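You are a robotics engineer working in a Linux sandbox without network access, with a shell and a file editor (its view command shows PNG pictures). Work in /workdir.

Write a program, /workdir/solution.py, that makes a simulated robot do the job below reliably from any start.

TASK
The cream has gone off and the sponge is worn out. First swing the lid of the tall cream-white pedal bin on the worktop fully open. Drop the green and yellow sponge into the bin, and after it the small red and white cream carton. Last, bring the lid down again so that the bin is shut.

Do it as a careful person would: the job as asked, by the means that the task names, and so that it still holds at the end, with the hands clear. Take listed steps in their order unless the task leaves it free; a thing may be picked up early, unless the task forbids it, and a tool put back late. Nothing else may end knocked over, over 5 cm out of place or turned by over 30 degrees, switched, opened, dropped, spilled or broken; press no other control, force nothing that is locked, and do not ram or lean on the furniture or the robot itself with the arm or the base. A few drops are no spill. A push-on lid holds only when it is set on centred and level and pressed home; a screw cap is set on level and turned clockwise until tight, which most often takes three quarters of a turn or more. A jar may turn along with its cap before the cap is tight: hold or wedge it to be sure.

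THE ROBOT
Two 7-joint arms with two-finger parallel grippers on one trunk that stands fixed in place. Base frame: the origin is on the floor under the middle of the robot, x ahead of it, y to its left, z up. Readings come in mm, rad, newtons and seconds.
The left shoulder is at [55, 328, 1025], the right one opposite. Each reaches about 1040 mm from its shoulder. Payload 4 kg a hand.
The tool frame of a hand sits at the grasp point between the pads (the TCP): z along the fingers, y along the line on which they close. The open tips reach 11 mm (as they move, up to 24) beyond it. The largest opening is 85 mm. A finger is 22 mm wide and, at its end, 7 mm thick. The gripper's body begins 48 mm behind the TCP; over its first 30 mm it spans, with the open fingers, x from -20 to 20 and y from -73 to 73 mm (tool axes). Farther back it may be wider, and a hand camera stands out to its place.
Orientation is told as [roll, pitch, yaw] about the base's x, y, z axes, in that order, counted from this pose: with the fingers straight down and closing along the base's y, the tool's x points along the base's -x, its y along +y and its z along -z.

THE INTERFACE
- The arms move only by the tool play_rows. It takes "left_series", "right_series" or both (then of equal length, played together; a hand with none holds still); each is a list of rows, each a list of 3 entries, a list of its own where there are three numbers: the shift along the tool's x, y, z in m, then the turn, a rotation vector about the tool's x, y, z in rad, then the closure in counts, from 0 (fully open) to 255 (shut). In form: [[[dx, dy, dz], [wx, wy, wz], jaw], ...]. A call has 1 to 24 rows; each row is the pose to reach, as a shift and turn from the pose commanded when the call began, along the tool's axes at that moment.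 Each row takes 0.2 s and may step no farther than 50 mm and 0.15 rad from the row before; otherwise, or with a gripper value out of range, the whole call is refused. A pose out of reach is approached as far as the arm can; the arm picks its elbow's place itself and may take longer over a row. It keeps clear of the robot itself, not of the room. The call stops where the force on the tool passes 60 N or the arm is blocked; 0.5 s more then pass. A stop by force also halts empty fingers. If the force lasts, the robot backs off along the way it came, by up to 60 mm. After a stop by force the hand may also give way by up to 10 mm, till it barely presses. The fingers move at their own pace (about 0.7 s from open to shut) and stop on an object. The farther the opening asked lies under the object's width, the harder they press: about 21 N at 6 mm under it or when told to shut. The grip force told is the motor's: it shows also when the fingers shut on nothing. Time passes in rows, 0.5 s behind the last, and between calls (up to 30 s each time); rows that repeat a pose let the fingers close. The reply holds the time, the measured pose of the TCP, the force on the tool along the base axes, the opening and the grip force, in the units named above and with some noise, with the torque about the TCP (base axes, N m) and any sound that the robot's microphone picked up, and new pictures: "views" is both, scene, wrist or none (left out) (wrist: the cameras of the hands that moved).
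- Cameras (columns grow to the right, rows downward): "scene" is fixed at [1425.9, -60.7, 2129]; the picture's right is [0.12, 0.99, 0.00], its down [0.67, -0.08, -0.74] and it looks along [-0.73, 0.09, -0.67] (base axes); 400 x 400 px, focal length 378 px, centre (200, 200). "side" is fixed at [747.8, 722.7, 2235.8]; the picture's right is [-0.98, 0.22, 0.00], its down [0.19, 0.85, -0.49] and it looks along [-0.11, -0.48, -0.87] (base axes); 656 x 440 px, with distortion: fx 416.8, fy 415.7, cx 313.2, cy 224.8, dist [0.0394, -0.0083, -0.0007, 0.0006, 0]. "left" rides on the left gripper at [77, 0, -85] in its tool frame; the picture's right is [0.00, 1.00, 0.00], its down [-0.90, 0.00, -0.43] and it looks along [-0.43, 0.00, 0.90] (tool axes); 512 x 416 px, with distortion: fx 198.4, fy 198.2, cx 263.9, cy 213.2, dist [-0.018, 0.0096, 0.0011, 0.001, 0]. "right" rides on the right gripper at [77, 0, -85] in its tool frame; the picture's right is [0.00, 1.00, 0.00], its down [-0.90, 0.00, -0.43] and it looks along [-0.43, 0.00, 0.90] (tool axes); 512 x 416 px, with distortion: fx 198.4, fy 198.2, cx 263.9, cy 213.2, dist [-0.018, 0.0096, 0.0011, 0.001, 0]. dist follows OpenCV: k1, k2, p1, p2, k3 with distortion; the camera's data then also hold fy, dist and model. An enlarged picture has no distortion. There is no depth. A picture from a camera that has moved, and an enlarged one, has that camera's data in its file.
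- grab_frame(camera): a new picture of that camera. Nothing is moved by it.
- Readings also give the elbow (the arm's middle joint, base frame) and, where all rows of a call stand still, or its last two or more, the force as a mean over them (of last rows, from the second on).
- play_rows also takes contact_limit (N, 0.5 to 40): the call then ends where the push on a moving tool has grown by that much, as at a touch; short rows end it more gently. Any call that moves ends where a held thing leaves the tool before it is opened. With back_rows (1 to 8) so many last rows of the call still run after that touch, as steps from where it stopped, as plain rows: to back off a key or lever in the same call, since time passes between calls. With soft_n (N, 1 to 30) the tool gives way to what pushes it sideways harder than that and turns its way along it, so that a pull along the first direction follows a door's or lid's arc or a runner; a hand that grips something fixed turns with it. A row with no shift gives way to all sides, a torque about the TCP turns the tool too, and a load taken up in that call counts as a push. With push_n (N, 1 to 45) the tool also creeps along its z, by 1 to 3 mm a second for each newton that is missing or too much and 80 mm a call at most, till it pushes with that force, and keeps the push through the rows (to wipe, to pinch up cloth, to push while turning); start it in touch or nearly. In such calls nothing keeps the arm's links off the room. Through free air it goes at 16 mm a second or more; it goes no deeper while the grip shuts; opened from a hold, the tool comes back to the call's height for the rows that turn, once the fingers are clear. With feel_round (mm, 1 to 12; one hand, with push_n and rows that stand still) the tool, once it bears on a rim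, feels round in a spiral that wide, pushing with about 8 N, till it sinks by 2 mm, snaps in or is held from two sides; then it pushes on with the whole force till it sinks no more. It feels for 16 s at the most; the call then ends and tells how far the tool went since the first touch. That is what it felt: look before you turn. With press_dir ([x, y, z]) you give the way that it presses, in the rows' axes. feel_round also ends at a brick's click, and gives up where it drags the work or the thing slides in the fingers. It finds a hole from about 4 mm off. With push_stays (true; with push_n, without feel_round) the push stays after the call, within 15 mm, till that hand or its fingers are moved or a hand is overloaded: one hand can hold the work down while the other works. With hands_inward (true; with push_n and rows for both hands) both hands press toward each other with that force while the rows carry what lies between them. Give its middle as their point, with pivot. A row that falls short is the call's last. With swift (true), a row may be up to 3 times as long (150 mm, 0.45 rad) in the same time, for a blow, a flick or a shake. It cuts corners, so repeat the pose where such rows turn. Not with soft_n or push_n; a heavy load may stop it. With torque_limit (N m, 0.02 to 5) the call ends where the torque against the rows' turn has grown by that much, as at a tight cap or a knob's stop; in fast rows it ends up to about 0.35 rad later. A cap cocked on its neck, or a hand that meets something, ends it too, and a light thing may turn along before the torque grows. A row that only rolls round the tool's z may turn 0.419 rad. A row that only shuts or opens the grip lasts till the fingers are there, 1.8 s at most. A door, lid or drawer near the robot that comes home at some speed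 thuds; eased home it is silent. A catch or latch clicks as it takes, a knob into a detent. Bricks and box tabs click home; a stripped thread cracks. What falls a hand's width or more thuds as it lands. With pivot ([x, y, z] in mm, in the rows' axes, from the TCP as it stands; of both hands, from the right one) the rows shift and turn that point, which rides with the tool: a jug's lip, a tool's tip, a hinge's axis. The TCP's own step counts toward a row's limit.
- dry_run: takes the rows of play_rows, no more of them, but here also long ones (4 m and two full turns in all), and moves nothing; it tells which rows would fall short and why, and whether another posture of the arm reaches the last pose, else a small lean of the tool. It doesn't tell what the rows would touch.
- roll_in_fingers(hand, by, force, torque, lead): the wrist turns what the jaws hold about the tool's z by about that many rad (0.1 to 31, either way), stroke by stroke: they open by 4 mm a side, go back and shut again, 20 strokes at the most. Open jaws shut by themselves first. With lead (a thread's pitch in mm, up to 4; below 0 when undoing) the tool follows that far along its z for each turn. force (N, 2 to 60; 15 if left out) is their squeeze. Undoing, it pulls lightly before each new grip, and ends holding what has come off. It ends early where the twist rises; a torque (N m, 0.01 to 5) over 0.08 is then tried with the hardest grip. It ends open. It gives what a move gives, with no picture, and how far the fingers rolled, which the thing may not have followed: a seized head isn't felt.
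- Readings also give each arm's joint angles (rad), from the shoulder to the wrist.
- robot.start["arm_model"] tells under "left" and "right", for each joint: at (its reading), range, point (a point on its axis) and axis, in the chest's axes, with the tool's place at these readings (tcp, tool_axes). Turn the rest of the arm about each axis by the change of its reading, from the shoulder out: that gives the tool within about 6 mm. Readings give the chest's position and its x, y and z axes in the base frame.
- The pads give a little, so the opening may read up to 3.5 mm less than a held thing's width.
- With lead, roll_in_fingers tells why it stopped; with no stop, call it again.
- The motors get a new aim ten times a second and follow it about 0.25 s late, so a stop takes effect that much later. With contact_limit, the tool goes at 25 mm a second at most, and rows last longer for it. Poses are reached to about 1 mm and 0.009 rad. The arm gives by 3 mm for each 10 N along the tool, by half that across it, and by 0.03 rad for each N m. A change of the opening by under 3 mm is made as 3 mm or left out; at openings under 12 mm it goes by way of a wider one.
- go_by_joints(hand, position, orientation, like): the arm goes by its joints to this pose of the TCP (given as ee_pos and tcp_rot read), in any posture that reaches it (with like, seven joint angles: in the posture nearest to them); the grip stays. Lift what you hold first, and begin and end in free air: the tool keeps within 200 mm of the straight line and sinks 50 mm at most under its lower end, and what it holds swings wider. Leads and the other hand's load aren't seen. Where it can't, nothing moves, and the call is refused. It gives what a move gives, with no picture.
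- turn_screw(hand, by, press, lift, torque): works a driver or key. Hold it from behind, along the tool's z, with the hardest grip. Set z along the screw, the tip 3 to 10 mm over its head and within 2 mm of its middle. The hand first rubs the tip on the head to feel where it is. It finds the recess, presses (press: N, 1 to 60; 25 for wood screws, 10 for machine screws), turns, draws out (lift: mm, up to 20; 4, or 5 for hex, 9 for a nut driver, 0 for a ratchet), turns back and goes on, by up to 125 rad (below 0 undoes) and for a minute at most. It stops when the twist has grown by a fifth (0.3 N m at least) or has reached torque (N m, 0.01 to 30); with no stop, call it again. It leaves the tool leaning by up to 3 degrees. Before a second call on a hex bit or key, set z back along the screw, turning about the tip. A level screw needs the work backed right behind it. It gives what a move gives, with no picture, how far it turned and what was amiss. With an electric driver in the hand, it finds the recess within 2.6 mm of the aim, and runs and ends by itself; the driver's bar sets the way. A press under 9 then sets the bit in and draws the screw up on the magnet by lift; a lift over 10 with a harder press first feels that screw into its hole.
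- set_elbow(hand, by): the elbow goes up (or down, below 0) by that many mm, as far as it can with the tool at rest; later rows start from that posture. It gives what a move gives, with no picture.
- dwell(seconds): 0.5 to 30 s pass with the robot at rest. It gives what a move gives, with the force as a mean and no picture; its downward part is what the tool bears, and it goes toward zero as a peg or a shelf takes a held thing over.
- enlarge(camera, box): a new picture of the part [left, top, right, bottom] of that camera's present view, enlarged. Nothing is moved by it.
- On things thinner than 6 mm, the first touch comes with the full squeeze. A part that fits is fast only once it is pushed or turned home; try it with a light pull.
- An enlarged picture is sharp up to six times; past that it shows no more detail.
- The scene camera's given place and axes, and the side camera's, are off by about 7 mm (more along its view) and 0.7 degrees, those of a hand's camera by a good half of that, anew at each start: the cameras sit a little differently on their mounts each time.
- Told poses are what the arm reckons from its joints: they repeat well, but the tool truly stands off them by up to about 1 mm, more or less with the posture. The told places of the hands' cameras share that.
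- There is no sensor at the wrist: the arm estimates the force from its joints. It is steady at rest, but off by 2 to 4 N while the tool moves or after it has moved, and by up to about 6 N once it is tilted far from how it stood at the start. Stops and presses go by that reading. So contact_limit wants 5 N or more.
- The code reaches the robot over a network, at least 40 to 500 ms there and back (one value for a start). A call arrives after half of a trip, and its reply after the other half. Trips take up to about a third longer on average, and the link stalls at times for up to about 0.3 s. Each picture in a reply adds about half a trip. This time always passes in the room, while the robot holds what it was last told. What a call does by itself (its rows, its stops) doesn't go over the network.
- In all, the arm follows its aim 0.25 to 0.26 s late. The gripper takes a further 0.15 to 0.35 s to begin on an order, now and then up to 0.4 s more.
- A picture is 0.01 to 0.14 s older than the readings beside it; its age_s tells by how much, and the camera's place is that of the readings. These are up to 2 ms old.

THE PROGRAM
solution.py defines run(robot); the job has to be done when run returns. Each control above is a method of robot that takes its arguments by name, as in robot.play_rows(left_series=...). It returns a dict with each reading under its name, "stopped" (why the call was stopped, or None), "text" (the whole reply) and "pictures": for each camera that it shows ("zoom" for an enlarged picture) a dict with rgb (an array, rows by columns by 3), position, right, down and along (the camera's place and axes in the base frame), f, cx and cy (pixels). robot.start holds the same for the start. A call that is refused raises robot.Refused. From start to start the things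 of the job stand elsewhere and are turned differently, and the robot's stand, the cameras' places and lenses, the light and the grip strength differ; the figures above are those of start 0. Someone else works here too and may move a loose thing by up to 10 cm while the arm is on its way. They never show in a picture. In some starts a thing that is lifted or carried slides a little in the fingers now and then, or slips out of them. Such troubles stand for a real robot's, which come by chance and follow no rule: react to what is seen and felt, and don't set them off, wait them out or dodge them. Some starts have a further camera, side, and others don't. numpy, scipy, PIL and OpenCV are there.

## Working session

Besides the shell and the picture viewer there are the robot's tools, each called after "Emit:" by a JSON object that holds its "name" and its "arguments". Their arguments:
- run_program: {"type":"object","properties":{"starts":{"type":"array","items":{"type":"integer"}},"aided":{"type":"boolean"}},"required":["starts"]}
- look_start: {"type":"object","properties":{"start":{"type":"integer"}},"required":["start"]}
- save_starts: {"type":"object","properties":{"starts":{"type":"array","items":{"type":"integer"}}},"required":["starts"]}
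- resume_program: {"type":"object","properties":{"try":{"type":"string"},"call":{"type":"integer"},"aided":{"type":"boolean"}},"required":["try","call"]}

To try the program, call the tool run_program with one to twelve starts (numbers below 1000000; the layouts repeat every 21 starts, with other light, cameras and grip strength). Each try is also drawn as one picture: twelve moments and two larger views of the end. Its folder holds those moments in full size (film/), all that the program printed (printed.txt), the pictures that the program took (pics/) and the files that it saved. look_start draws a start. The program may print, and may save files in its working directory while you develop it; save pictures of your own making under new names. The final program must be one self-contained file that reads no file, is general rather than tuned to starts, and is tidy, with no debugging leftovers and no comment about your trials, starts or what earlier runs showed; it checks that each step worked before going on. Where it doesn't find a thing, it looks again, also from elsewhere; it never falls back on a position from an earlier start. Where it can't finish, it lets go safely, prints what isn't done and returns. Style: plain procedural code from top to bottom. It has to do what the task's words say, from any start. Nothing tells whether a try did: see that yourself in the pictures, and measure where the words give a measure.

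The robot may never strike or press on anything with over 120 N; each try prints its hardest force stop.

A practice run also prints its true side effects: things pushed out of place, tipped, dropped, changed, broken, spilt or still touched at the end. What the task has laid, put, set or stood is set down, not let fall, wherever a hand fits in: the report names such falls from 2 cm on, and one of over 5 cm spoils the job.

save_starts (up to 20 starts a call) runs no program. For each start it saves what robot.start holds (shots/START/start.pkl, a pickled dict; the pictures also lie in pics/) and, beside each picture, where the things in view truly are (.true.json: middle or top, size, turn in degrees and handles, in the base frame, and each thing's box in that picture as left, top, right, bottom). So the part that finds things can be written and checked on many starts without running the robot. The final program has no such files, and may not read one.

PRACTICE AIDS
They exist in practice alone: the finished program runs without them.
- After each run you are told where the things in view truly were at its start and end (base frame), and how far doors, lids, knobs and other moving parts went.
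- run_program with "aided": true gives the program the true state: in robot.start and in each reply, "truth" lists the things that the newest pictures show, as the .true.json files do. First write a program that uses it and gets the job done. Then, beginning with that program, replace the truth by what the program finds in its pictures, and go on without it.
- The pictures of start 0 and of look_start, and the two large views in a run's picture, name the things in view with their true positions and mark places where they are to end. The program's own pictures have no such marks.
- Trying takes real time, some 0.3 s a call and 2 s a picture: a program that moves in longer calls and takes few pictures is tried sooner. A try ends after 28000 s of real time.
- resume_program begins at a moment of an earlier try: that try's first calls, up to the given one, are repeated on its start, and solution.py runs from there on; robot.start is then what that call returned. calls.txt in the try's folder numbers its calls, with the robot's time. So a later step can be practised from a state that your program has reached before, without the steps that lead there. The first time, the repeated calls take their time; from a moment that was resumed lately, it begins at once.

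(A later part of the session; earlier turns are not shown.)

```bash
cd /workdir/dev && cat p4_see.py p5_things.py
```

```text
# ---------------------------------------------------------------- pictures

def block(xs, ys, zs):
    return np.array(list(itertools.product(xs, ys, zs)), float)


def rings(profile, count=48):
    """Points on a body of revolution, from its (radius, height) pairs."""
    circle = heading(np.linspace(0, 2 * np.pi, count, endpoint=False))
    return np.vstack([radius * circle + height * UP for radius, height in profile])


def project(view, points):
    """Pixels and depths of points in a view."""
    seen = (points - view["position"]) @ view["axes"]
    return view["centre"] + view["focus"] * seen[..., :2] / np.maximum(seen[..., 2:], 1), seen[..., 2]


def silhouette(view, points):
    """The points that bound a convex body in a view, in order round it, and their pixels."""
    pixels, depth = project(view, points)
    ahead = np.flatnonzero(depth > 10)
    if len(ahead) >= 3:
        ahead = ahead[cv2.convexHull(pixels[ahead].astype("f4"), returnPoints=False)[:, 0]]
    return points[ahead], pixels[ahead]


def paint(image, view, points, value):
    pixels = silhouette(view, points)[1]
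    if len(pixels) >= 3:
        cv2.fillConvexPoly(image, np.round(pixels * 8).astype("i4"), value, shift=3)


def robot_mask(view):
    """1 where a view shows the room, 0 where the robot's arms may be in the way."""
    mask = np.ones(view["rgb"].shape[:2], "f4")
    ball = rings([(np.cos(a), np.sin(a)) for a in np.linspace(-1.3, 1.3, 5)], 10)
    for hand in HANDS:
        centres, radii = arm_balls(hand, joints(hand))
        balls = centres[0][:, None] + radii[:, None, None] * ball
        if view["name"] != hand:
            for k in range(len(balls)):
                paint(mask, view, balls[k:k + 2 if k < 12 else k + 1].reshape(-1, 3), 0)
            continue
        p, r = tool_pose(hand)
        y = NOW[hand + "_gripper_width"] / 2
        tip = TIP_REACH + 3 - 12 * (2 * y / FULL_OPENING) ** 2
        for side in (1, -1):
            pad = block((-12, 12), (side * (y - 3), side * (y + 10)), (tip - 45, tip))
            links = np.vstack([block((-18, 18), (side * (y - 1), side * (y + 27)), [tip - 48]),
                               block((-20, 20), (0, side * (48 + y / 2)), [-66])])
            for part in (pad, links):
                paint(mask, view, p + part @ r.T, 0)
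        paint(mask, view, p + block((-30, 30), (-36, 36), (-90, -56)) @ r.T, 0)
    return mask


def remount(view, fix):
    """A view whose camera is shifted and turned a little on its mount."""
    return dict(view, position=view["position"] + view["axes"] @ fix[:3],
                axes=view["axes"] @ turn(fix[3:]))


def make_view(name, picture):
    """A picture freed of distortion, with its camera, its brightness and the robot's mask."""
    rgb = np.ascontiguousarray(picture["rgb"]).astype("u1")
    focus = np.array([picture["f"], picture.get("fy", picture["f"])])
    centre = np.array([picture["cx"], picture["cy"]]) - 0.5
    inside = np.ones(rgb.shape[:2], "f4")
    if picture.get("dist") is not None:
        matrix = np.vstack([np.column_stack([np.diag(focus), centre]), UP])
        rgb, inside = (cv2.undistort(image, matrix, np.array(picture["dist"], float))
                       for image in (rgb, inside))
    view = {"name": name, "position": np.array(picture["position"]), "focus": focus,
            "axes": np.column_stack([picture[key] for key in ("right", "down", "along")]),
            "centre": centre, "rgb": rgb,
            "grey": cv2.GaussianBlur(rgb.astype("f4").mean(2), (0, 0), 0.7)}
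    view = remount(view, MOUNT[name])
    view["free"] = robot_mask(view) * inside
    return view


def look(robot, cameras):
    """A new view from each of the cameras."""
    return [make_view(name, note(robot.grab_frame(camera=name))["pictures"][name])
            for name in cameras]


def look_closer(robot, view, point, radius):
    """The view and, if the point is in it, an enlarged one of the point's surroundings."""
    pixel, depth = project(view, point)
    half = radius * view["focus"][0] / max(depth, radius)
    box = np.clip([pixel - half, pixel + half], 0, view["rgb"].shape[1::-1]).astype(int)
    if depth < radius or np.min(box[1] - box[0]) < half:
        return [view]
    reply = note(robot.enlarge(camera=view["name"], box=box.ravel().tolist()))
    return [view, make_view(view["name"], reply["pictures"]["zoom"])]


def sample(image, pixels):
    return map_coordinates(image, [pixels[..., 1], pixels[..., 0]], order=1)


# ---------------------------------------------------------------- finding the bin

DOME = rings([(124.5, -4), (124.5, 6), (110, 18.5), (90, 26.5), (50, 30)])
DRUMS = [rings([(126, WORKTOP), (126, WORKTOP + 19)]),
         rings([(123, WORKTOP + 19), (123, BIN_RIM - 9)]),
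         rings([(124.5, BIN_RIM - 9), (124.5, BIN_RIM)])]  # dark foot, body, dark band
HINGE = block((-127.5, -119), (-39, 39), (BIN_RIM - 30, BIN_RIM + 10))
HULL = np.vstack([DRUMS[1], DOME + HINGE_Z * UP])
TAB_EDGES = [block([np.sqrt(125 ** 2 - y ** 2), 144], [y], (-0.5, 4.5)) for y in (-37, -12, 12, 37)]


def bin_parts(place, angle, eye, plain=False):
    """The bin as convex parts (points, cream?, on the lid?), from hindmost to foremost.

    plain: without the tab and the hinge, for a bin whose front is not known.
    """
    foot, axes = np.array([place[0], place[1], 0]), lid_frame(place, 0.0)[1]
    middle, lid_axes = lid_frame(place, angle)
    body = [(foot + drum, k == 1, False) for k, drum in enumerate(DRUMS)]
    lid = [(middle + DOME @ lid_axes.T, True, True)]
    if plain:
        return body + lid
    lid += [(middle + np.vstack(TAB_EDGES[k:k + 2]) @ lid_axes.T, False, True) for k in range(3)]
    radial, _, normal = (eye - middle) @ lid_axes
    if radial < -50 and normal > 0:
        lid.reverse()
    parts = body + lid if normal > 0 else lid + body
    if (eye - foot) @ axes[:, 0] < 50 and angle < 0.2:
        parts.append((foot + HINGE @ axes.T, False, False))
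    return parts


def outline(view, parts):
    """The visible edges of convex parts that should show in a picture.

    Returns points on them, the way (in pixels) to their lighter side, how sure that side is
    (2: cream on a dark part, 1: cream on the room, 0: the tab on the room), and whether they
    move with the lid.
    """
    hulls = [silhouette(view, points) + tuple(marks) for points, *marks in parts]
    hulls = [hull for hull in hulls if len(hull[0]) >= 3]
    points, inward, owner = [np.zeros((0, 3))], [np.zeros((0, 2))], []
    for k, (corners, pixels, _, _) in enumerate(hulls):
        sides = np.roll(corners, -1, 0) - corners
        lengths = np.linalg.norm(np.cross(sides, unit(corners - view["position"])), axis=1)
        run = np.append(0, np.cumsum(lengths))
        share, side = np.modf(np.interp(np.arange(2, run[-1], 4), run, np.arange(len(run))))
        side = side.astype(int)
        points.append(corners[side] + share[:, None] * sides[side])
        inward.append(unit((np.roll(pixels, -1, 0) - pixels)[side] @ [[0, 1], [-1, 0]]))
        owner += [k] * len(side)
    points, inward, owner = np.vstack(points), np.vstack(inward), np.array(owner, int)
    pixels, depth = project(view, points)
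    probes = pixels + np.array([1, -1])[:, None, None] * inward * view["focus"] / depth[:, None]
    front = np.full((2, len(points)), -1)
    for k, (_, corners, _, _) in enumerate(hulls):
        normals = (np.roll(corners, -1, 0) - corners) @ [[0, 1], [-1, 0]]
        front[(probes @ normals.T >= (corners * normals).sum(1)).all(-1)] = k
    inner, outer = front
    cream, on_lid = np.array([hull[2:] for hull in hulls] + [(False, False)]).T
    keep = (inner == owner) & (outer < owner)
    keep &= (cream[inner] != cream[outer]) | (on_lid[inner] & (outer < 0))
    toward = np.where(cream[owner, None], inward, -inward)
    sure = np.where(outer >= 0, 2, cream[owner])
    return points[keep], toward[keep], sure[keep], on_lid[owner[keep]]


def contrast(view, parts, gap, shifts=np.zeros((1, 3))):
    """How much of an outline is lighter on its light side, for each shift of the parts."""
    points, toward, sure, _ = outline(view, parts)
    pixels, depth = project(view, points[sure > 0] + shifts[:, None])
    across = toward[sure > 0] * (gap * view["focus"][0] / np.maximum(depth, 50))[..., None]
    total = np.zeros(len(shifts))
    for far in (0.6, 1.3):
        light, dark = (pixels + side * far * across for side in (1, -1))
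        ratio = (sample(view["grey"], light) + 15) / (sample(view["grey"], dark) + 15)
        seen = sample(view["free"], light) * sample(view["free"], dark) * (depth > 50)
        total += (np.tanh(np.log(ratio) / 0.35) * seen).sum(1)
    return total / 2


def guess_bin(views, wrong):
    """The likeliest place of the shut bin within reach, away from those that proved wrong."""
    shifts = block(range(-52, 53, 15), range(-52, 53, 15), [0])
    places, scores = [], []
    for anchor in block(range(180, 1000, 120), range(-840, 841, 120), [0]):
        places.append(anchor + shifts)
        scores.append(sum(contrast(view, [(HULL + anchor, True, False)], 18, shifts)
                          for view in views))
    places, scores = np.vstack(places), np.concatenate(scores)
    for place in wrong:
        scores[np.linalg.norm(places[:, :2] - place[:2], axis=1) < 130] *= 0.6
    return places[scores.argmax()]


def match_edges(view, points, toward, certain, reach):
    """How far (mm) beside each outline point the clearest edge lies, and which are in view."""
    pixels, depth = project(view, points)
    scale = view["focus"][0] / depth
    span = np.maximum(reach * scale, 2.5)
    places = np.linspace(-1, 1, 41)
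    line = pixels[:, None] + (places * span[:, None])[..., None] * toward[:, None]
    nudge = toward[:, None] * np.maximum(0.8, span / 20)[:, None, None]
    step = sample(view["grey"], line + nudge) - sample(view["grey"], line - nudge)
    step = np.where(certain[:, None], step, np.maximum(step, -0.6 * step))
    free = sample(view["free"], line + 2 * nudge) * sample(view["free"], line - 2 * nudge) > 0.99
    peak = (step * free * (1 - 0.5 * places ** 2))[:, 1:-1].argmax(1) + 1
    before, top, after = (step[np.arange(len(step)), peak + k] for k in (-1, 0, 1))
    found = (top > 5) & (top >= before) & (top >= after) & free[:, 20]
    between = (after - before) / np.maximum(2 * (2 * top - before - after), 1e-6)
    return np.where(found, (places[peak] + between / 20) * span / scale, np.nan), free[:, 20]


def fit_bin(views, place, angle, doubt, plain=False):
    """Fit the bin's place and its lid's angle to the edges in views.

    doubt: how far off the given x, y, heading and angle may be. The errors of the cameras'
    mounts are fitted along. Also returns these, and the share of each view's outline that its
    picture bears out.
    """
    names = sorted({view["name"] for view in views})
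    spread = np.concatenate([doubt] + [HAND_MOUNT_ERROR if name in HANDS else FIXED_MOUNT_ERROR
                                       for name in names])
    first = np.append(place, [angle] + [0] * 6 * len(names))
    guess = first.copy()
    for reach in (18, 18, 12, 12, 8, 8, 5, 4, 3, 3):
        normal, right, shares = np.diag(spread ** -2.0), (first - guess) / spread ** 2, []
        middle, axes = lid_frame(guess[:3], 0.0)
        for view in views:
            k = 4 + 6 * names.index(view["name"])
            view = remount(view, guess[k:k + 6])
            parts = bin_parts(guess[:3], guess[3], view["position"], plain)
            points, toward, sure, on_lid = outline(view, parts)
            offset, visible = match_edges(view, points, toward, sure == 2, reach)
            shares.append(np.sum(~np.isnan(offset)) / (visible.sum() + 10))
            sight, along = points - view["position"], view["axes"][:, 2]
            across = toward @ view["axes"][:, :2].T
            across -= np.outer((across * sight).sum(1) / (sight @ along), along)
            rows = np.zeros((len(points), len(guess)))
            rows[:, :2] = across[:, :2]
            rows[:, 2] = np.cross(points - middle, across)[:, 2]
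            rows[:, 3] = on_lid * (np.cross(across, points - middle + 125 * axes[:, 0]) @ axes[:, 1])
            rows[:, k:k + 3] = -across @ view["axes"]
            rows[:, k + 3:k + 6] = np.cross(across, sight) @ view["axes"]
            noise = np.hypot(2.5, 2 * (sight @ along) / view["focus"][0])
            weight = np.nan_to_num(1 / noise ** 2 / (1 + (offset / (0.4 * reach)) ** 2))
            normal += rows.T @ (rows * weight[:, None])
            right += rows.T @ np.nan_to_num(offset * weight)
        guess += np.linalg.solve(normal, right)
    return guess[:3], guess[3], dict(zip(names, guess[4:].reshape(-1, 6))), np.array(shares)


def locate_bin(views, place, angle):
    """The bin in views from two sides, near a place and with its lid near an angle, or None."""
    shifts = block(range(-120, 121, 8), range(-120, 121, 8), [0])
    hull = [(HULL + place * [1, 1, 0], True, False)]
    scores = sum(contrast(view, bin_parts(place, angle, view["position"]) if angle else hull,
                          10, shifts) for view in views)
    place = place + shifts[scores.argmax()]
    doubt = [30, 30, 0.2, 0.05] if angle else [30, 30, 1e-3, 1e-4]
    place, angle, fixes, _ = fit_bin(views, place, angle, doubt, plain=not angle)
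    trued = [remount(view, fixes[view["name"]]) for view in views]
    fronts = np.radians(np.arange(0, 360, 3))
    scores = np.array([
        sum(contrast(view, bin_parts([*place[:2], front], angle, view["position"]), 3)[0]
            for view in trued) for front in place[2] + fronts])
    margin = scores.max() - scores[np.abs(wrap(fronts - fronts[scores.argmax()])) > 0.4].max()
    place[2] = wrap(place[2] + fronts[scores.argmax()])
    place, angle, fixes, shares = fit_bin(views, place, angle, [10, 10, 0.05, doubt[3]])
    DEBUG.update(margin=margin, shares=shares, fit=(place, angle))
    return (place, angle, fixes) if margin > 12 and np.median(shares) > 0.45 else None


def mouth_is_open(views):
    """Whether any view shows the dark inside of the bin where the shut lid would be."""
    mouth = rings([(radius, BIN_RIM) for radius in (25, 50, 70, 85)], 24) + WORLD["bin"] * [1, 1, 0]
    greys = []
    for view in views:
        pixels, depth = project(view, mouth)
        free = (sample(view["free"], pixels) > 0.9) & (depth > 50)
        if free.mean() > 0.35 and view["position"][2] > BIN_RIM + 50:
            greys.append(np.median(sample(view["grey"], pixels[free])))
    DEBUG.update(greys=greys)
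    return min(greys, default=255) < 80


def bin_has_moved(views):
    """Whether the views show the bin clearly better at another place than where it was."""
    span = np.arange(-112, 113, 8)
    shifts, total = block(span, span, [0]), 0
    for view in views:
        parts = bin_parts(WORLD["bin"], WORLD["lid"], view["position"])
        scores = contrast(view, parts, 8, shifts).reshape(len(span), -1)
        slack = 3 if view["name"] in HANDS else 9
        total += cv2.dilate(scores, np.ones((slack, slack)))
    here = total[len(span) // 2, len(span) // 2]
    DEBUG.update(here=here, best=total.max(), shift=shifts[total.argmax()])
    return total.max() > 1.25 * here + 15


# ---------------------------------------------------------------- finding the sponge and the carton

GREEN, YELLOW, RED, LABEL = range(4)  # kinds of surface
TRUST = np.array([1, 0.8, 1.5, 0.3])  # how telling each kind is


def ramp(value, low, high):
    return np.clip((value - low) / (high - low), 0, 1)


def colours(view):
    """For each kind of surface, how well each pixel fits it, from 0 to 1."""
    smooth = cv2.GaussianBlur(view["rgb"].astype("f4") / 255, (0, 0), 0.6)
    hue, rich, bright = cv2.split(cv2.cvtColor(smooth, cv2.COLOR_RGB2HSV))

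    def near(middle, spread):
        return ramp(np.abs(wrap(hue - middle, 360)), spread + 5, spread - 5)

    green = near(130, 42) * ramp(rich, 0.12, 0.24) * ramp(bright, 0.06, 0.14)
    yellow = near(55, 20) * ramp(rich, 0.2, 0.36) * ramp(bright, 0.2, 0.35)
    red = near(0, 20) * ramp(rich + 0.2 * bright, 0.4, 0.55) * ramp(bright, 0.16, 0.3)
    pale = ramp(rich, 0.45, 0.25) * ramp(bright, 0.3, 0.55)
    glare = 0.5 * pale * ramp(bright, 0.85, 0.95)  # may hide yellow or red
    sky = 0.5 * near(190, 20) * ramp(rich, 0.15, 0.3) * ramp(bright, 0.2, 0.3)  # may hide green
    return np.maximum([green, yellow, red, pale], [sky, glare, 0.6 * glare, red])


def box_skin(size):
    """Points spread over a box's faces, and their normals scaled by the area they stand for."""
    counts = np.round(size / 7).astype(int)
    lines = [(np.arange(n) + 0.5 - n / 2) * length / n for n, length in zip(counts, size)]
    points, normals = [], []
    for k, sign in itertools.product(range(3), (1, -1)):
        face = block(*lines[:k], [sign * size[k] / 2], *lines[k + 1:])
        points.append(face)
        normals.append(np.tile(sign * np.eye(3)[k] / size[k] / len(face), (len(face), 1)))
    return np.vstack(points), np.vstack(normals) * size.prod()


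def sponge_model():
    """Yellow foam under a green scourer. It rests flat, flipped, on an edge or on an end."""
    size = np.array([90.0, 60.0, 32.0])
    points, normals = box_skin(size)
    return {"size": size, "points": points, "normals": normals, "keys": [GREEN, YELLOW], "marks": [GREEN, YELLOW],
            "kinds": np.where(points[:, 2] > 8, GREEN, YELLOW), "squeeze": 0.63,
            "rests": turn(np.pi / 2 * np.array([[0, 0, 0], [2, 0, 0], [1, 0, 0], [0, 1, 0]]))}


def carton_model():
    """White with red ends, ears and foot bands, and a yellow cap. It stands or lies."""
    size = np.array([55.0, 55.0, 119.0])
    points, normals = box_skin(size)
    cap, cap_normals = box_skin(np.array([24.0, 24.0, 14.0]))
    x, y, z = np.abs(points[:, 0]), np.abs(points[:, 1]), points[:, 2]
    red = (np.abs(z) > 59) | ((x > 27) & (z - y > 33)) | ((y > 27) & (z < -43))
    bare = (z < 59) | (np.hypot(x, y) > 18)
    return {"size": size, "points": np.vstack([points[bare], cap + 66.5 * UP]),
            "normals": np.vstack([normals[bare], cap_normals]), "keys": [RED, YELLOW], "marks": [RED],
            "kinds": np.append(np.where(red, RED, LABEL)[bare], [YELLOW] * len(cap)),
            "squeeze": 0.8, "rests": turn(np.pi / 2 * np.array([[0, 0, 0], [1, 0, 0], [0, 1, 0]]))}


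def evidence(view):
    """What each pixel says for or against each kind of surface. The bin and arms hide things."""
    says = TRUST[:, None, None] * (2 * colours(view) - 1) * view["free"]
    hidden = np.zeros(view["free"].shape, "u1")
    for points, _, _ in bin_parts(WORLD["bin"], WORLD["lid"], view["position"]):
        paint(hidden, view, points, 1)
    says[:, hidden > 0] = np.maximum(says[:, hidden > 0], 0) * [[1], [0], [1], [0]]
    return np.pad(says, ((0, 0), (1, 1), (1, 1)))


def halo(view, size, centres, axes):
    """Pixels just outside the outline of a box, for each of many poses."""
    middle, depth = project(view, centres[:, None])
    corners = centres[:, None] + block(*np.outer(size, [-0.5, 0.5])) @ axes.swapaxes(1, 2)
    ways = rings([(1, 0)], 20)[:, :2]
    reach = ((project(view, corners)[0] - middle) @ ways.T).max(1)
    reach += 2 + 7 * view["focus"][0] / np.maximum(depth, 50)
    return middle + ways * (reach[:, None] / np.maximum(ways @ ways.T, 0.01)).min(2)[..., None]


def likeness(view, says, model, centres, axes, every):
    """How much speaks for a thing at each of many poses, and how much could at best.

    A colour that goes on beyond the thing's outline speaks against it.
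    """
    def read(kinds, pixels):
        pixels = np.clip(pixels + 1.5, 0, np.array(says.shape[:0:-1]) - 1).astype(int)
        return says[kinds, pixels[..., 1], pixels[..., 0]]

    points, normals, kinds = (model[key][::every] for key in ("points", "normals", "kinds"))
    eye = (view["position"] - centres)[:, None] @ axes
    area = np.maximum(eye[:, 0] @ normals.T - (points * normals).sum(1), 0)
    area /= np.linalg.norm(eye, axis=2)
    pixels, depth = project(view, centres[:, None] + points @ axes.swapaxes(1, 2))
    score = (area * read(kinds, pixels) * (depth > 30)).sum(1)
    around = halo(view, model["size"], centres, axes)
    for kind in np.unique(kinds):
        score -= 2 * read(kind, around).clip(0).mean(1) * (area @ (kinds == kind))
    return score, area @ TRUST[kinds]


def fit_thing(view, says, model, rest, seed):
    """The thing, resting on a given face and covering a seed point, as it best explains a view."""
    extent = np.abs(rest) @ model["size"]
    yaws = RNG.uniform(-np.pi, np.pi, (1500, 1))
    offsets = turn(yaws * UP) @ (RNG.uniform(-0.6, 0.6, (1500, 3)) * extent)[..., None]
    tries = np.hstack([seed[:2] + offsets[:, :2, 0], yaws])
    for every, keep, spread in [(5, 12, 12), (3, 5, 8), (1, 2, 5), (1, 1, 3), (1, 1, 2), (1, 1, 0)]:
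        centres = np.column_stack([tries[:, :2], np.full(len(tries), WORKTOP + extent[2] / 2)])
        axes = turn(tries[:, 2:] * UP) @ rest
        score, best = likeness(view, says, model, centres, axes, every)
        kept = tries[np.argsort(-score)[:keep]]
        tries = np.repeat(kept, 40, 0) + RNG.uniform(-1, 1, (40 * keep, 3)) * spread * [1, 1, 0.03]
        tries = np.vstack([kept, tries])
    k = score.argmax()
    return {"centre": centres[k], "axes": axes[k], "size": model["size"],
            "score": score[k], "share": score[k] / best[k]}


def in_reach(point):
    """Whether a point is outside the bin, in front of the robot and within an arm's length."""
    spans = [np.linalg.norm((point - ARM[hand]["shoulder"])[:2]) for hand in HANDS]
    outside = np.linalg.norm(point[:2] - WORLD["bin"][:2]) > BIN_RADIUS
    return outside and point[0] > -50 and 200 < min(spans) < 900


def sightings(view, model, lost_at):
    """What looks like the thing in a view: right side up, or fallen near where it was lost."""
    says, found = evidence(view), []
    for key in model["keys"]:
        patches = (says[key, 1:-1, 1:-1] > 0.1).astype("u1")
        patches = cv2.morphologyEx(patches, cv2.MORPH_CLOSE, np.ones((3, 3)))
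        _, _, stats, middles = cv2.connectedComponentsWithStats(patches)
        for area, middle in zip(stats[1:, 4], middles[1:]):
            ray = view["axes"] @ np.append((middle - view["centre"]) / view["focus"], 1)
            for k, rest in enumerate(model["rests"]):
                level = WORKTOP + 0.85 * np.abs(rest[2]) @ model["size"]
                depth = (level - view["position"][2]) / min(ray[2], -1e-3)
                seed = view["position"] + depth * ray
                fallen = lost_at is not None and np.linalg.norm((seed - lost_at)[:2]) < 400
                fitting = 150 < area * (depth / view["focus"][0]) ** 2 < 12000
                if fitting and (fallen or (k, key) == (0, model["keys"][0])) and in_reach(seed):
                    found.append(fit_thing(view, says, model, rest, seed))
    found.sort(key=lambda fit: -fit["score"])
    return [fit for k, fit in enumerate(found) if in_reach(fit["centre"]) and all(
        np.linalg.norm(fit["centre"] - other["centre"]) > 90 for other in found[:k])]


def spot(views, model, lost_at, least, wrong=()):
    """The most convincing sighting of the thing, or None. Refuted places count for less."""
    best, most = None, least
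    for view in views:
        for fit in sightings(view, model, lost_at):
            worth = fit["share"] * (1 if view["name"] in HANDS else 0.85)
            worth *= 0.6 ** sum(np.linalg.norm(fit["centre"] - place) < 60 for place in wrong)
            if worth > most:
                best, most = fit, worth
    return best


def shows_in_bin(views, model):
    """Whether a view through the bin's mouth shows enough of the thing's colours."""
    for view in views:
        mouth = np.zeros(view["free"].shape, "f4")
        paint(mouth, view, rings([(95, BIN_RIM)]) + WORLD["bin"] * [1, 1, 0], 1)
        coloured = (colours(view)[model["marks"]] > 0.6).any(0) * mouth * view["free"]
        area = coloured.sum() * ((view["position"][2] - WORKTOP) / view["focus"][0]) ** 2
        DEBUG.update(area=area)
        if area > 350:
            return True
    return False
```

```bash
cd /workdir/dev && cat p6_job.py; cat spy.py aid.py
```

```text
# ---------------------------------------------------------------- the lid

def rest_both(robot):
    return all([rest(robot, hand) for hand in HANDS])


def survey_bin(robot, spread=0.8):
    """Look at the bin with both hands, one from each side; true if that fixes its place."""
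    WORLD["doubt"] = 45
    target = np.append(WORLD["bin"][:2], BIN_RIM - 45 + 50 * WORLD["lid"])
    views = []
    for hand, off in zip(HANDS, (-spread, spread)):
        go_to_view(robot, [hand], viewpoints(target, azimuth(-target) + off, 0.6, 480))
        view, = look(robot, [hand])
        views += look_closer(robot, view, target + 45 * UP, 190 + 25 * WORLD["lid"])
        rest(robot, hand)
    found = locate_bin(views, WORLD["bin"], WORLD["lid"])
    if found:
        place, angle, fixes = found
        WORLD.update(bin=place, doubt=0, lid=angle if WORLD["lid"] else 0.0)
        for hand in HANDS:
            MOUNT[hand] = MOUNT[hand] + fixes[hand]
    return bool(found)


def find_bin(robot):
    """Find the shut bin and the way it faces; true if it is found."""
    views = [make_view(*named) for named in robot.start["pictures"].items()]
    raise_hands(robot)
    wrong = []
    for spread in (0.8, 1.15, 0.5, 0.95, 0.65):
        views = views[-6:] + look(robot, MOUNT)
        WORLD["bin"] = guess_bin(views, wrong)
        if survey_bin(robot, spread):
            return True
        wrong.append(WORLD["bin"])
    return False


def find_bin_again(robot):
    """Measure anew the place of a bin that may have been shifted; true if it is found."""
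    WORLD["doubt"] = 45
    rest_both(robot)
    return any(survey_bin(robot, spread) for spread in (0.8, 1.15, 0.5))


def measure_lid(robot, hand):
    """Update the lid's angle from all cameras, with the given hand near the tab."""
    views = look(robot, MOUNT)
    near = [view for view in views if view["name"] == hand]
    if mouth_is_open(views):
        WORLD["lid"] = fit_bin(near, WORLD["bin"], LID_OPEN, [2, 2, 0.01, 0.03])[1]
    else:
        WORLD["lid"] = 0.0


def fork_lid(robot, hand, poses):
    """Slip the fingers round the tab, swing the lid, ease it home and draw out."""
    went = (glide(robot, hand, poses[:3], step=15, contact_limit=12)
            and glide(robot, hand, poses[3:-3], step=14)
            and glide(robot, hand, poses[-3:-2], step=1.5))
    if went:
        glide(robot, hand, poses[-2:], step=15)
    else:
        retrace(robot, hand, poses[:-2], 5)
    measure_lid(robot, hand)


def swing_lid(robot, opening):
    """Open the lid fully or shut it; true once the pictures show it so."""
    tried, checked = [], False
    for _ in range(6):
        plan = plan_swing(opening, tried)
        if plan:
            hand, style, posture = plan
            angles, poses = fork_path(style, opening)
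            set_opening(robot, hand, fork_opening(style))
            if not (travel(robot, hand, posture) and foresee(
                    hand, poses, 8, angles, opening=45, at_tab=True) is not None):
                tried.append((hand, posture))
                set_opening(robot, hand, FULL_OPENING)
                rest(robot, hand)
                continue
            if checked or not bin_has_moved(look(robot, MOUNT)):
                tried.append((hand, posture))
                fork_lid(robot, hand, poses)
            set_opening(robot, hand, FULL_OPENING)
            if WORLD["lid"] > LID_OPEN - np.radians(3.5) if opening else WORLD["lid"] == 0:
                return rest(robot, hand) or True
        before = WORLD["bin"]
        if not find_bin_again(robot):
            return False
        checked = np.linalg.norm((WORLD["bin"] - before)[:2]) < 10
    return False


# ---------------------------------------------------------------- the sponge and the carton

def search(robot, model, lost_at, wrong):
    """Look for the thing with all cameras, then from places round the bin; it or None."""
    rest_both(robot)
    views = look(robot, MOUNT)
    if bin_has_moved(views) and find_bin_again(robot):
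        views = look(robot, MOUNT)
    thing = spot(views, model, lost_at, 0.2, wrong)
    middle, front = np.append(WORLD["bin"][:2], WORKTOP), azimuth(-WORLD["bin"])
    targets = [middle + far * heading(front + off)
               for off, far in ((1.4, 380), (-1.4, 380), (0, 190), (2.3, 330), (-2.3, 330))]
    for target in targets:
        if thing:
            break
        hand = go_to_view(robot, HANDS, viewpoints(target, front, 0.95, 400))
        if hand:
            thing = spot(look(robot, [hand]), model, lost_at, 0.2, wrong)
            rest(robot, hand)
    return thing


def grasp_moved_along(p, r, thing, seen, most):
    """The grasp, moved along with a thing that is now seen a little off; None if too far off."""
    sides = np.hstack([seen["axes"], -seen["axes"]]).T[np.tile(seen["size"] < 70, 2)]
    across = unit(r[:, 1] * [1, 1, 0])
    side = sides[(sides @ across).argmax()]
    shift, spin = seen["centre"] - thing["centre"], wrap(azimuth(side) - azimuth(across))
    if np.linalg.norm(shift) > most or abs(shift[2]) > 1 or side @ across < 0.93:
        return None
    spin = turn(spin * UP)
    return seen["centre"] + spin @ (p - thing["centre"]), spin @ r


def draw_back(robot, hand):
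    """Draw the open hand back along its fingers until it is above the things on the worktop."""
    p, r = tool_pose(hand)
    if p[2] < OVER_CLUTTER + 70:
        glide(robot, hand, [(p - r[:, 2] * (OVER_CLUTTER + 75 - p[2]) / max(-r[2, 2], 0.6), r)])


def close_in(robot, hand, model, thing, grasp, lost_at):
    """From above the thing, come down round it, steering by the hand's pictures.

    Returns the thing as last seen (or None), and whether the fingers now stand round it.
    """
    p, r, back = grasp
    for first, last, most in ((back, 65, 40), (65, 0, 12)):
        seen = spot(look(robot, [hand]), model, lost_at, 0.35)
        pose = seen and grasp_moved_along(p, r, thing, seen, most)
        if not pose:
            return seen, False
        thing, (p, r) = seen, pose
        way = [(p - r[:, 2] * gap, r) for gap in (first, last)]
        whole = steps_through([tool_pose(hand), way[0], pose], 20, 0.08)
        if foresee(hand, whole, 2, low=True) is None or not glide(
                robot, hand, way, contact_limit=12):
            return thing, False
    return thing, True


def pick_up(robot, model, lost_at):
    """Find the thing and grip it. Returns the hand and the balls that cover its load, or None."""
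    thing, tried, wrong = None, [], []
    for _ in range(10):
        thing = thing or search(robot, model, lost_at, wrong)
        if not thing:
            return None
        plan, seen = plan_grasp(thing, tried), None
        if plan:
            hand, posture, grasp = plan
            tried.append((hand, posture))
            if not travel(robot, hand, posture):
                rest(robot, hand)
                continue
            seen, around = close_in(robot, hand, model, thing, grasp, lost_at)
            if around:
                p, r = tool_pose(hand)
                width = seen["size"][np.abs(r[:, 1] @ seen["axes"]).argmax()]
                set_opening(robot, hand, model["squeeze"] * width)
                if holds(hand):
                    return hand, load_balls(seen, p, r)
                set_opening(robot, hand, FULL_OPENING)
            if around or NOW["stopped"]:
                seen, lost_at = None, thing["centre"]
            draw_back(robot, hand)
        if not seen:
            wrong.append(thing["centre"])
        thing = seen
    return None


def carry_over_bin(robot, hand, load):
    """Lift the load and take it over the bin's mouth; true if it is still held there.

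    If it is held but cannot be dropped, it is set down again where it was.
    """
    p, r = tool_pose(hand)
    way = [(p + 50 * UP, r)]
    if glide(robot, hand, way, step=15) and holds(hand):
        plan = plan_carry(hand, joints(hand), load)
        way += plan[1] if plan else []
        if plan and glide(robot, hand, way[1:]) and not bin_has_moved(look(robot, MOUNT)):
            return holds(hand)
    if holds(hand):
        retrace(robot, hand, way, 30)
        glide(robot, hand, [(p, r)], contact_limit=8)
    return False


def look_into_bin(robot, model):
    """Whether the thing shows in the bin from straight above."""
    hand = go_to_view(robot, HANDS, viewpoints_over_bin())
    return bool(hand) and shows_in_bin(look(robot, [hand]), model)


def drop_in_bin(robot, model):
    """Take the thing from the worktop and drop it into the open bin; true once it is in."""
    lost_at, dropped = None, False
    for _ in range(6):
        held = pick_up(robot, model, lost_at)
        if not held:
            break
        hand, load = held
        dropped = carry_over_bin(robot, hand, load)
        set_opening(robot, hand, FULL_OPENING)
        lost_at = tool_pose(hand)[0]
        if dropped and shows_in_bin(look(robot, [hand]), model):
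            return True
        draw_back(robot, hand)
        rest(robot, hand)
        if lost_at[2] > BIN_RIM and look_into_bin(robot, model):
            return True
    return dropped and not held


# ---------------------------------------------------------------- the job

def do_steps(robot):
    """Do the steps in their order and return how many of them are done."""
    if not (find_bin(robot) and swing_lid(robot, opening=True)):
        return 0
    if not drop_in_bin(robot, sponge_model()):
        return 1
    if not drop_in_bin(robot, carton_model()):
        return 2
    if not (find_bin_again(robot) and swing_lid(robot, opening=False)):
        return 3
    return 4


def run(robot):
    note(robot.start)
    load_arms(robot.start)
    JAW.update(left=0, right=0)
    MOUNT.update({camera: np.zeros(6) for camera in robot.start["pictures"]})
    WORLD.update(bin=None, doubt=0, lid=0.0)
    done = do_steps(robot)
    rest_both(robot)
    steps = ["open the lid", "drop the sponge into the bin", "drop the carton into the bin",
             "shut the lid"]
    print("Not done: " + ", ".join(steps[done:]) + "." if steps[done:] else "The job is done.")


# dev only
import json,time,functools
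np.set_printoptions(precision=2,suppress=True,linewidth=250)
DEBUG={}; TRUE={}; SHOT=[]; STACK=[]
LOG=open('log.txt','w')
def log(*a): print('%6.1f'%NOW.get('t',0),'  '*len(STACK),*a,file=LOG,flush=True)
def brief(x):
    if isinstance(x,dict):
        if 'centre' in x and 'share' in x:
            s='<%s az%.0f up%.0f sh%.2f'%(x['centre'].round(),np.degrees(azimuth(x['axes'][:,0])),x['axes'][2,2],x['share'])
            k='sponge' if x['size'][0]>80 else 'single cream carton'
            if k in TRUE: s+=' ERR %s'%(x['centre']-TRUE[k]['centre'])[:2].round()
            return s+'>'
        if 'rgb' in x: return x['name']
        if 'rests' in x: return 'sponge' if x['size'][0]>80 else 'carton'
        return '{'+' '.join('%s:%s'%(k,brief(v)) for k,v in x.items())+'}'
    if isinstance(x,(list,tuple)): return '['+' '.join(map(brief,x[:5]))+']' if len(x)<9 else '[%d]'%len(x)
    if isinstance(x,np.ndarray): return str(x) if x.size<8 else '~'
    if isinstance(x,float): return '%.2f'%x
    return str(x)
def traced(name,show=()):
    f=globals()[name]
    @functools.wraps(f)
    def g(*a,**k):
        STACK.append(name); DEBUG.clear(); t=time.process_time()
        try: r=f(*a,**k)
        finally: STACK.pop()
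        extra=''
        if name in('survey_bin','measure_lid'):
            extra='bin %s lid %.1f'%(WORLD['bin'],np.degrees(WORLD['lid']))
            if 'pedal bin lid' in TRUE and 'pedal bin' in TRUE:
                W=true_things(TRUE); m,ax=lid_frame(WORLD['bin'],WORLD['lid']); m2,ax2=lid_frame(W['bin'],W['lid'])
                extra+=' TABERR %s truelid %.1f'%(((m+ax[:,0]*135-m2-ax2[:,0]*135)@ax2).round(),np.degrees(W['lid']))
        if name in('glide','set_opening'):
            h=a[1]; extra='%s F%s w%s/%s %s %s'%(tool_pose(h)[0].round(),NOW[h+'_contact_force'],NOW[h+'_gripper_width'],NOW[h+'_gripper_force'],NOW['stopped'] or '',[l for l in NOW['text'].split('\n') if not l.startswith(('left_','right_','chest','t:','left joints allow','right joints allow'))] or '')
        quiet=(name in('rest','travel') and r) or (name=='glide' and r and 'travel' in STACK)
        if not quiet: log(name,*[brief(a[i]) for i in show if i<len(a)],'->',brief(r),brief(DEBUG) if DEBUG else '',extra,'cpu%.0f'%(time.process_time()-t))
        DEBUG.clear()
        return r
    globals()[name]=g
for n,s in dict(glide=(1,),set_opening=(1,2),travel=(1,),rest=(1,),retrace=(1,),plan_swing=(0,),plan_grasp=(),go_to_view=(1,),guess_bin=(),locate_bin=(),mouth_is_open=(),bin_has_moved=(),spot=(0,),shows_in_bin=(),survey_bin=(),measure_lid=(),fork_lid=(),swing_lid=(),search=(),close_in=(),pick_up=(),carry_over_bin=(),look_into_bin=(),drop_in_bin=(1,),find_bin=(),find_bin_again=()).items(): traced(n,s)
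_note=note
def note(reply):
    for t in reply.get('truth',[]): TRUE[t['name']]=t
    return _note(reply)
_mv=make_view
def make_view(name,picture):
    if NOW['t']>0:
        SHOT.append(dict(tag='/'.join(STACK),cam=name,T=dict(TRUE),t=NOW['t'],q={h:joints(h).tolist() for h in HANDS},w={h:NOW[h+'_gripper_width'] for h in HANDS},mount=MOUNT[name].tolist(),bin=None if WORLD['bin'] is None else list(WORLD['bin']),lid=float(WORLD['lid'])))
        json.dump(SHOT,open('shots.json','w'))
    return _mv(name,picture)
def true_things(T):
    l=T['pedal bin lid']; b=T['pedal bin']
    ax=np.array(l['axis']); u=np.cross(UP,ax)
    if l['now']<1:
        u=np.array(l['handles'][0])-l['pivot']
    else:
        u=np.array(b['centre'])-l['pivot']
    out={'bin':np.array([*b['centre'][:2],azimuth(u)]),'lid':np.radians(l['now'])}
    if 'sponge' in T:
        s=T['sponge']; cs=np.array(s['corners']); e=[cs[1]-cs[0],cs[2]-cs[1]]; e=max(e,key=lambda v:np.hypot(v[0],v[1]))
        out['sponge']={'centre':np.array(s['centre']),'axes':turn(UP*azimuth(e)),'size':np.array([90,60,32.])}
    if 'single cream carton' in T:
        c=T['single cream carton']
        out['carton']={'centre':np.array(c['centre'])-[0,0,2],'axes':turn(UP*np.radians(c['yaw'])),'size':np.array([57,57,128.])}
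    return out
```

```bash
cd /workdir/dev && cat x3.py; echo ----; cat x1.py off.py; ls ../runs; cat ../runs/011_start0/log.txt | cut -c1-220
```

```text
exec(open('vis.py').read())
import itertools as it
def ratio(views,step,gap):
    span = np.arange(-14,15)*step
    shifts, total = block(span, span, [0]), 0
    for view in views:
        parts = bin_parts(WORLD["bin"], WORLD["lid"], view["position"])
        scores = contrast(view, parts, gap, shifts).reshape(len(span), -1)
        total += cv2.dilate(scores, np.ones((3,3)))
    return total.max()/max(total[14,14],1)
for r in sys.argv[1:]:
    S=off.shots('/workdir/runs/'+r)
    groups=[list(g) for k,g in it.groupby(S,key=lambda s:(s['tag'],json.dumps(np.round(s['q']['left']+s['q']['right'],1).tolist())))]
    for g in groups:
        if len(g)<3 or not g[0]['tag'].endswith(('swing_lid',)): continue
        V=[view_of(s) for s in g if s['cam'] in HANDS]; b0=WORLD['bin'].copy(); out=[]
        for step,gap in ((4,4),(3,3)):
          for d in (0,10,15,25,40):
            rs=[]
            for a in (0,1.57,3.14,4.71)[:4 if d else 1]:
                WORLD['bin']=b0+d*heading(np.array(a+.4)); rs.append(ratio(V,step,gap))
            out.append('%.2f'%min(rs)+('-%.2f'%max(rs) if d else ''))
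          out.append('|')
        print(r,g[0]['tag'].split('/')[-1][:6].ljust(6),*out)
----
exec(open('vis.py').read())
ims=[]
for r in sys.argv[2:]:
    S=off.shots('/workdir/runs/'+r)
    for s in S:
        if s['tag'].endswith(tuple(sys.argv[1].split(','))):
            v=view_of(s); im=draw(v,mask=False)
            P=silhouette(v,rings([(95,BIN_RIM)])+WORLD['bin']*[1,1,0])[1]
            if len(P)>2: cv2.polylines(im,[P.round().astype('i4')],True,(255,255,0),1)
            ims.append(im)
sheet(ims,3)
import json,pickle,glob,os
import numpy as np, cv2
def loadpic(f):
    c=json.load(open(f[:-4]+'.json'))
    c={k:(np.array(v) if isinstance(v,list) else v) for k,v in c.items()}
    c['rgb']=cv2.imread(f)[:,:,::-1].copy(); return c
def truth(s):
    T={}
    for f in glob.glob(f'/workdir/shots/{s}/pics/*.true.json'):
        for t in json.load(open(f))['things']: T[t['name']]=t
    return T
def start(s): return pickle.load(open(f'/workdir/shots/{s}/start.pkl','rb'))
def true_bin(s):
    T=truth(s%21); l=T['pedal bin lid']; C=np.array(T['pedal bin']['centre']); C[2]=0
    u=np.array(l['handles'][0])-l['pivot']; u[2]=0; u/=np.linalg.norm(u)
    return C,u,np.cross(u,[0,0,1.])
def rect(c,C,u,a,z,ur,ar,s=4):
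    U,A=np.meshgrid(np.arange(ur[0],ur[1],1/s),np.arange(ar[0],ar[1],1/s),indexing='ij')
    P=C+U[...,None]*u+A[...,None]*a+[0,0,z]
    d=P-c['position']; zz=d@c['along']
    x=c['cx']+c['f']*(d@c['right'])/zz; y=c['cy']+c.get('fy',c['f'])*(d@c['down'])/zz
    im=cv2.remap(c['rgb'][:,:,::-1].copy(),x.astype('f4'),y.astype('f4'),cv2.INTER_LINEAR)
    for k in range(ur[0],ur[1],10):
        yy=int((k-ur[0])*s); cv2.line(im,(0,yy),(im.shape[1],yy),(0,255,0),1); cv2.putText(im,str(k),(0,yy-2),0,.4,(0,0,255))
    for k in range(ar[0],ar[1],10):
        xx=int((k-ar[0])*s); cv2.line(im,(xx,0),(xx,im.shape[0]),(0,255,0),1); cv2.putText(im,str(k),(xx+2,12),0,.4,(0,0,255))
    return im
def shots(run):
    S=json.load(open(run+'/shots.json'))
    F=[f for f in sorted(glob.glob(run+'/pics/*.png')) if not os.path.basename(f).startswith('000_')]
    assert len(F)>=len(S),(run,len(F),len(S))
    for s,f in zip(S,F): s['file']=f; s['start']=int(run.split('start')[-1]); s['run']=os.path.basename(run)
    return S
def allshots(pat='/workdir/runs/0*'):
    return [shots(r) for r in sorted(glob.glob(pat)) if os.path.exists(r+'/shots.json')]
003_start1
003_start18
004_start1
005_start0
006_start0
006_start1
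006_start2
006_start3
007_start12
007_start3
007_start4
007_start6
007_start8
007_start9
008_start25
008_start28
008_start31
008_start32
008_start35
008_start38
009_start0
009_start1
009_start12
009_start2
009_start4
009_start8
010_start0
010_start12
010_start2
010_start4
011_start0
011_start3
   2.7    glide left -> True  [ 329.  335. 1350.] F[-0.8, 0.3, -0.3] w85.3/0.1   cpu0
   5.4    glide right -> True  [ 329. -334. 1351.] F[-1.1, -0.9, 0.4] w85.3/0.1   cpu0
   5.4    guess_bin -> [773.  38.   0.]   cpu4
  27.0      go_to_view [left] -> left   cpu0
  49.7      go_to_view [right] -> right   cpu1
  55.8      locate_bin -> [[777.29  39.84  -1.47] 0.00 {left:[-0.49  0.33  3.02 -0.   -0.    0.  ] right:[-1.01 -0.56 -2.2  -0.    0.01 -0.01]}] {margin:65.90 shares:[0.51 0.65 0.74 0.74] fit:[[777.29  39.84  -1.47] 0.00
  55.8    survey_bin -> True  bin [777.29  39.84  -1.47] lid 0.0 TABERR [-2. -1.  0.] truelid -0.0 cpu6
  55.8  find_bin -> True   cpu10
  55.8    plan_swing True -> [left {side:1 swing:[0. 0.] tilt:0.00} [ 1.19  0.71  0.41  1.2   1.52  0.92 -0.37]]   cpu1
  62.6    set_opening left 26 -> 25.50  [ 370.  329. 1330.] F[-1.4, -1.1, -1.0] w25.5/0.1   cpu0
  73.1    bin_has_moved -> False {here:772.95 best:780.26 shift:[8. 0. 0.]}  cpu1
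  79.0      glide left -> True  [ 753. -105. 1250.] F[-1.6, -0.9, -0.9] w26.0/0.1   cpu0
  88.2      glide left -> True  [ 727.  158. 1515.] F[1.4, -1.2, -1.1] w26.0/0.0   cpu0
  93.3      glide left -> True  [ 725.  189. 1514.] F[0.0, -1.2, -0.1] w26.0/0.1   cpu0
  95.2      glide left -> True  [ 654.  182. 1513.] F[1.0, -1.2, 0.3] w26.0/0.1   cpu0
  95.2        mouth_is_open -> True {greys:[19.174358 58.56959 137.20493]}  cpu0
  95.2      measure_lid -> None  bin [777.29  39.84  -1.47] lid 94.7 TABERR [0. 2. 5.] truelid 94.0 cpu0
  95.2    fork_lid -> None   cpu0
  98.0    set_opening left 85.00 -> 85.30  [ 654.  182. 1513.] F[0.8, -1.2, -0.1] w85.3/0.0   cpu0
 103.6  swing_lid -> True   cpu3
 103.6        bin_has_moved -> False {here:960.49 best:960.49 shift:[-8. -8.  0.]}  cpu1
 103.6        spot [scene right left side] -> <[655. 559. 916.] az-24 up1 sh0.87 ERR [-8.  2.]>   cpu0
 103.6      search -> <[655. 559. 916.] az-24 up1 sh0.87 ERR [-8.  2.]>   cpu1
 103.6      plan_grasp -> [left [-0.71  0.65 -0.42  0.85  0.06  1.5   0.81] [[652.9  559.39 928.  ] ~ 178.07]]   cpu3
 114.4        spot [left] -> <[657. 558. 916.] az-23 up1 sh1.00 ERR [-6.  1.]>   cpu0
 120.2        glide left -> True  [639. 565. 991.] F[-1.3, -2.1, -1.4] w85.3/0.2   cpu0
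 120.2        spot [left] -> <[667. 558. 916.] az-23 up1 sh1.00 ERR [4. 1.]>   cpu0
 124.2        glide left -> True  [665. 560. 928.] F[-1.4, -1.6, -0.3] w85.3/0.1   cpu0
 124.2      close_in -> [<[667. 558. 916.] az-23 up1 sh1.00 ERR [4. 1.]> True]   cpu0
 126.8      set_opening left 37.80 -> 40.30  [666. 560. 932.] F[-1.6, -0.6, 3.2] w40.3/8.6   cpu0
 126.8    pick_up -> [left ~]   cpu5
 128.3      glide left -> True  [665. 560. 979.] F[-0.2, -1.2, 0.0] w39.5/7.3   cpu0
 136.6      glide left -> True  [ 767.   43. 1347.] F[-1.0, -1.8, -1.1] w39.5/7.2   cpu0
 136.6      bin_has_moved -> False {here:722.38 best:723.42 shift:[8. 8. 0.]}  cpu1
 136.6    carry_over_bin -> True   cpu1
 140.0    set_opening left 85.00 -> 84.80  [ 767.   43. 1346.] F[-0.6, -1.9, -1.2] w84.8/0.0  ['heard: thud'] cpu0
 140.0    shows_in_bin -> True {area:5972.37}  cpu0
 140.0  drop_in_bin sponge -> True   cpu7
 152.5        bin_has_moved -> False {here:964.15 best:964.15 shift:[-8. -8.  0.]}  cpu1
 152.5        spot [scene right left side] -> <[ 684. -446.  960.] az-4 up1 sh0.80 ERR [2. 1.]>   cpu1
 152.5      search -> <[ 684. -446.  960.] az-4 up1 sh0.80 ERR [2. 1.]>   cpu3
 152.5      plan_grasp -> [right [-0.02  0.54  0.39  0.98 -0.27  1.4   0.28] [[ 683.82 -446.11 1000.  ] ~ 115.00]]   cpu1
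 159.2        spot [right] -> <[ 680. -448.  960.] az-86 up1 sh0.89 ERR [-2. -1.]>   cpu0
 162.7        glide right -> True  [ 664. -449. 1064.] F[-1.2, -0.3, 1.7] w85.3/0.0   cpu0
 162.7        spot [right] -> <[ 679. -448.  960.] az1 up1 sh0.95 ERR [-3. -1.]>   cpu0
 166.6        glide right -> True  [ 679. -448. 1000.] F[-1.8, -1.3, 2.2] w85.3/0.0   cpu0
 166.6      close_in -> [<[ 679. -448.  960.] az1 up1 sh0.95 ERR [-3. -1.]> True]   cpu0
 168.5      set_opening right 44.00 -> 55.10  [ 679. -448. 1000.] F[-1.6, -0.6, 2.4] w55.1/21.0   cpu0
 168.5    pick_up -> [right ~]   cpu4
 170.0      glide right -> True  [ 680. -448. 1050.] F[-1.8, 0.3, -5.0] w55.1/21.0   cpu0
 177.6      glide right -> True  [ 747.   23. 1362.] F[0.5, 0.5, -4.8] w55.1/20.7   cpu0
 177.6      bin_has_moved -> False {here:805.61 best:805.61 shift:[0. 0. 0.]}  cpu1
 177.6    carry_over_bin -> True   cpu1
 181.6    set_opening right 85.00 -> 85.30  [ 746.   25. 1362.] F[2.6, -1.0, -0.6] w85.3/0.0  ['heard: thud, thud, thud'] cpu0
 181.6    shows_in_bin -> False {area:0.00}  cpu0
 185.5      go_to_view [left right] -> None   cpu0
 185.5    look_into_bin -> False   cpu0
 185.5        bin_has_moved -> False {here:964.38 best:964.38 shift:[-8. -8.  0.]}  cpu1
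 185.5        spot [scene right left side] -> None   cpu2
 192.4        go_to_view [left right] -> right   cpu0
 192.4        spot [right] -> None   cpu1
 198.2        go_to_view [left right] -> left   cpu0
 198.2        spot [left] -> None   cpu0
 208.2        go_to_view [left right] -> right   cpu0
 208.2        spot [right] -> None   cpu1
 219.7        go_to_view [left right] -> right   cpu0
 219.7        spot [right] -> None   cpu0
 227.5        go_to_view [left right] -> left   cpu0
 227.5        spot [left] -> None   cpu0
 232.1      search -> None   cpu8
 232.1    pick_up -> None   cpu8
 232.1  drop_in_bin carton -> True   cpu13
 234.7      go_to_view [left] -> left   cpu0
 243.5      go_to_view [right] -> right   cpu0
 249.7      locate_bin -> [[778.74  41.48  -1.46] 1.65 {left:[ 0.25 -0.72 -0.54  0.   -0.    0.  ] right:[-0.34 -1.04 -1.33  0.    0.   -0.  ]}] {margin:340.07 shares:[0.56 0.56 0.7  0.72] fit:[[778.74  41.48  -1.46] 1.6
 249.7    survey_bin -> True  bin [778.74  41.48  -1.46] lid 94.5 TABERR [0. 2. 5.] truelid 94.0 cpu5
 249.7  find_bin_again -> True   cpu5
 249.7    plan_swing False -> [left {side:1 swing:[0. 0.] tilt:0.00} [ 0.45  0.09 -0.14  1.25  1.32  0.72 -1.3 ]]   cpu1
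 256.3    set_opening left 26 -> 26.00  [ 369.  328. 1330.] F[-1.2, 0.5, 0.0] w26.0/0.1   cpu0
 261.8    bin_has_moved -> False {here:731.76 best:738.89 shift:[16. -8.  0.]}  cpu1
 267.2      glide left -> True  [ 725.  186. 1514.] F[-0.8, -1.9, -1.7] w26.0/0.2   cpu0
 277.1      glide left -> True  [ 756.  -99. 1283.] F[1.1, -0.9, -2.2] w26.5/0.8   cpu0
 282.2      glide left -> True  [ 756. -103. 1251.] F[1.0, -1.3, 0.1] w26.0/0.0   cpu0
 284.8      glide left -> True  [ 686. -110. 1250.] F[0.4, -0.5, -0.1] w26.0/0.0   cpu0
 284.8        mouth_is_open -> False {greys:[238.82983 254.3406 254.49643]}  cpu0
 284.8      measure_lid -> None  bin [778.74  41.48  -1.46] lid 0.0 TABERR [-3.  2.  0.] truelid -0.0 cpu0
 284.8    fork_lid -> None   cpu0
 287.7    set_opening left 85.00 -> 85.30  [ 686. -110. 1250.] F[0.4, -0.2, -0.1] w85.3/0.0   cpu0
 297.1  swing_lid -> True   cpu2
```

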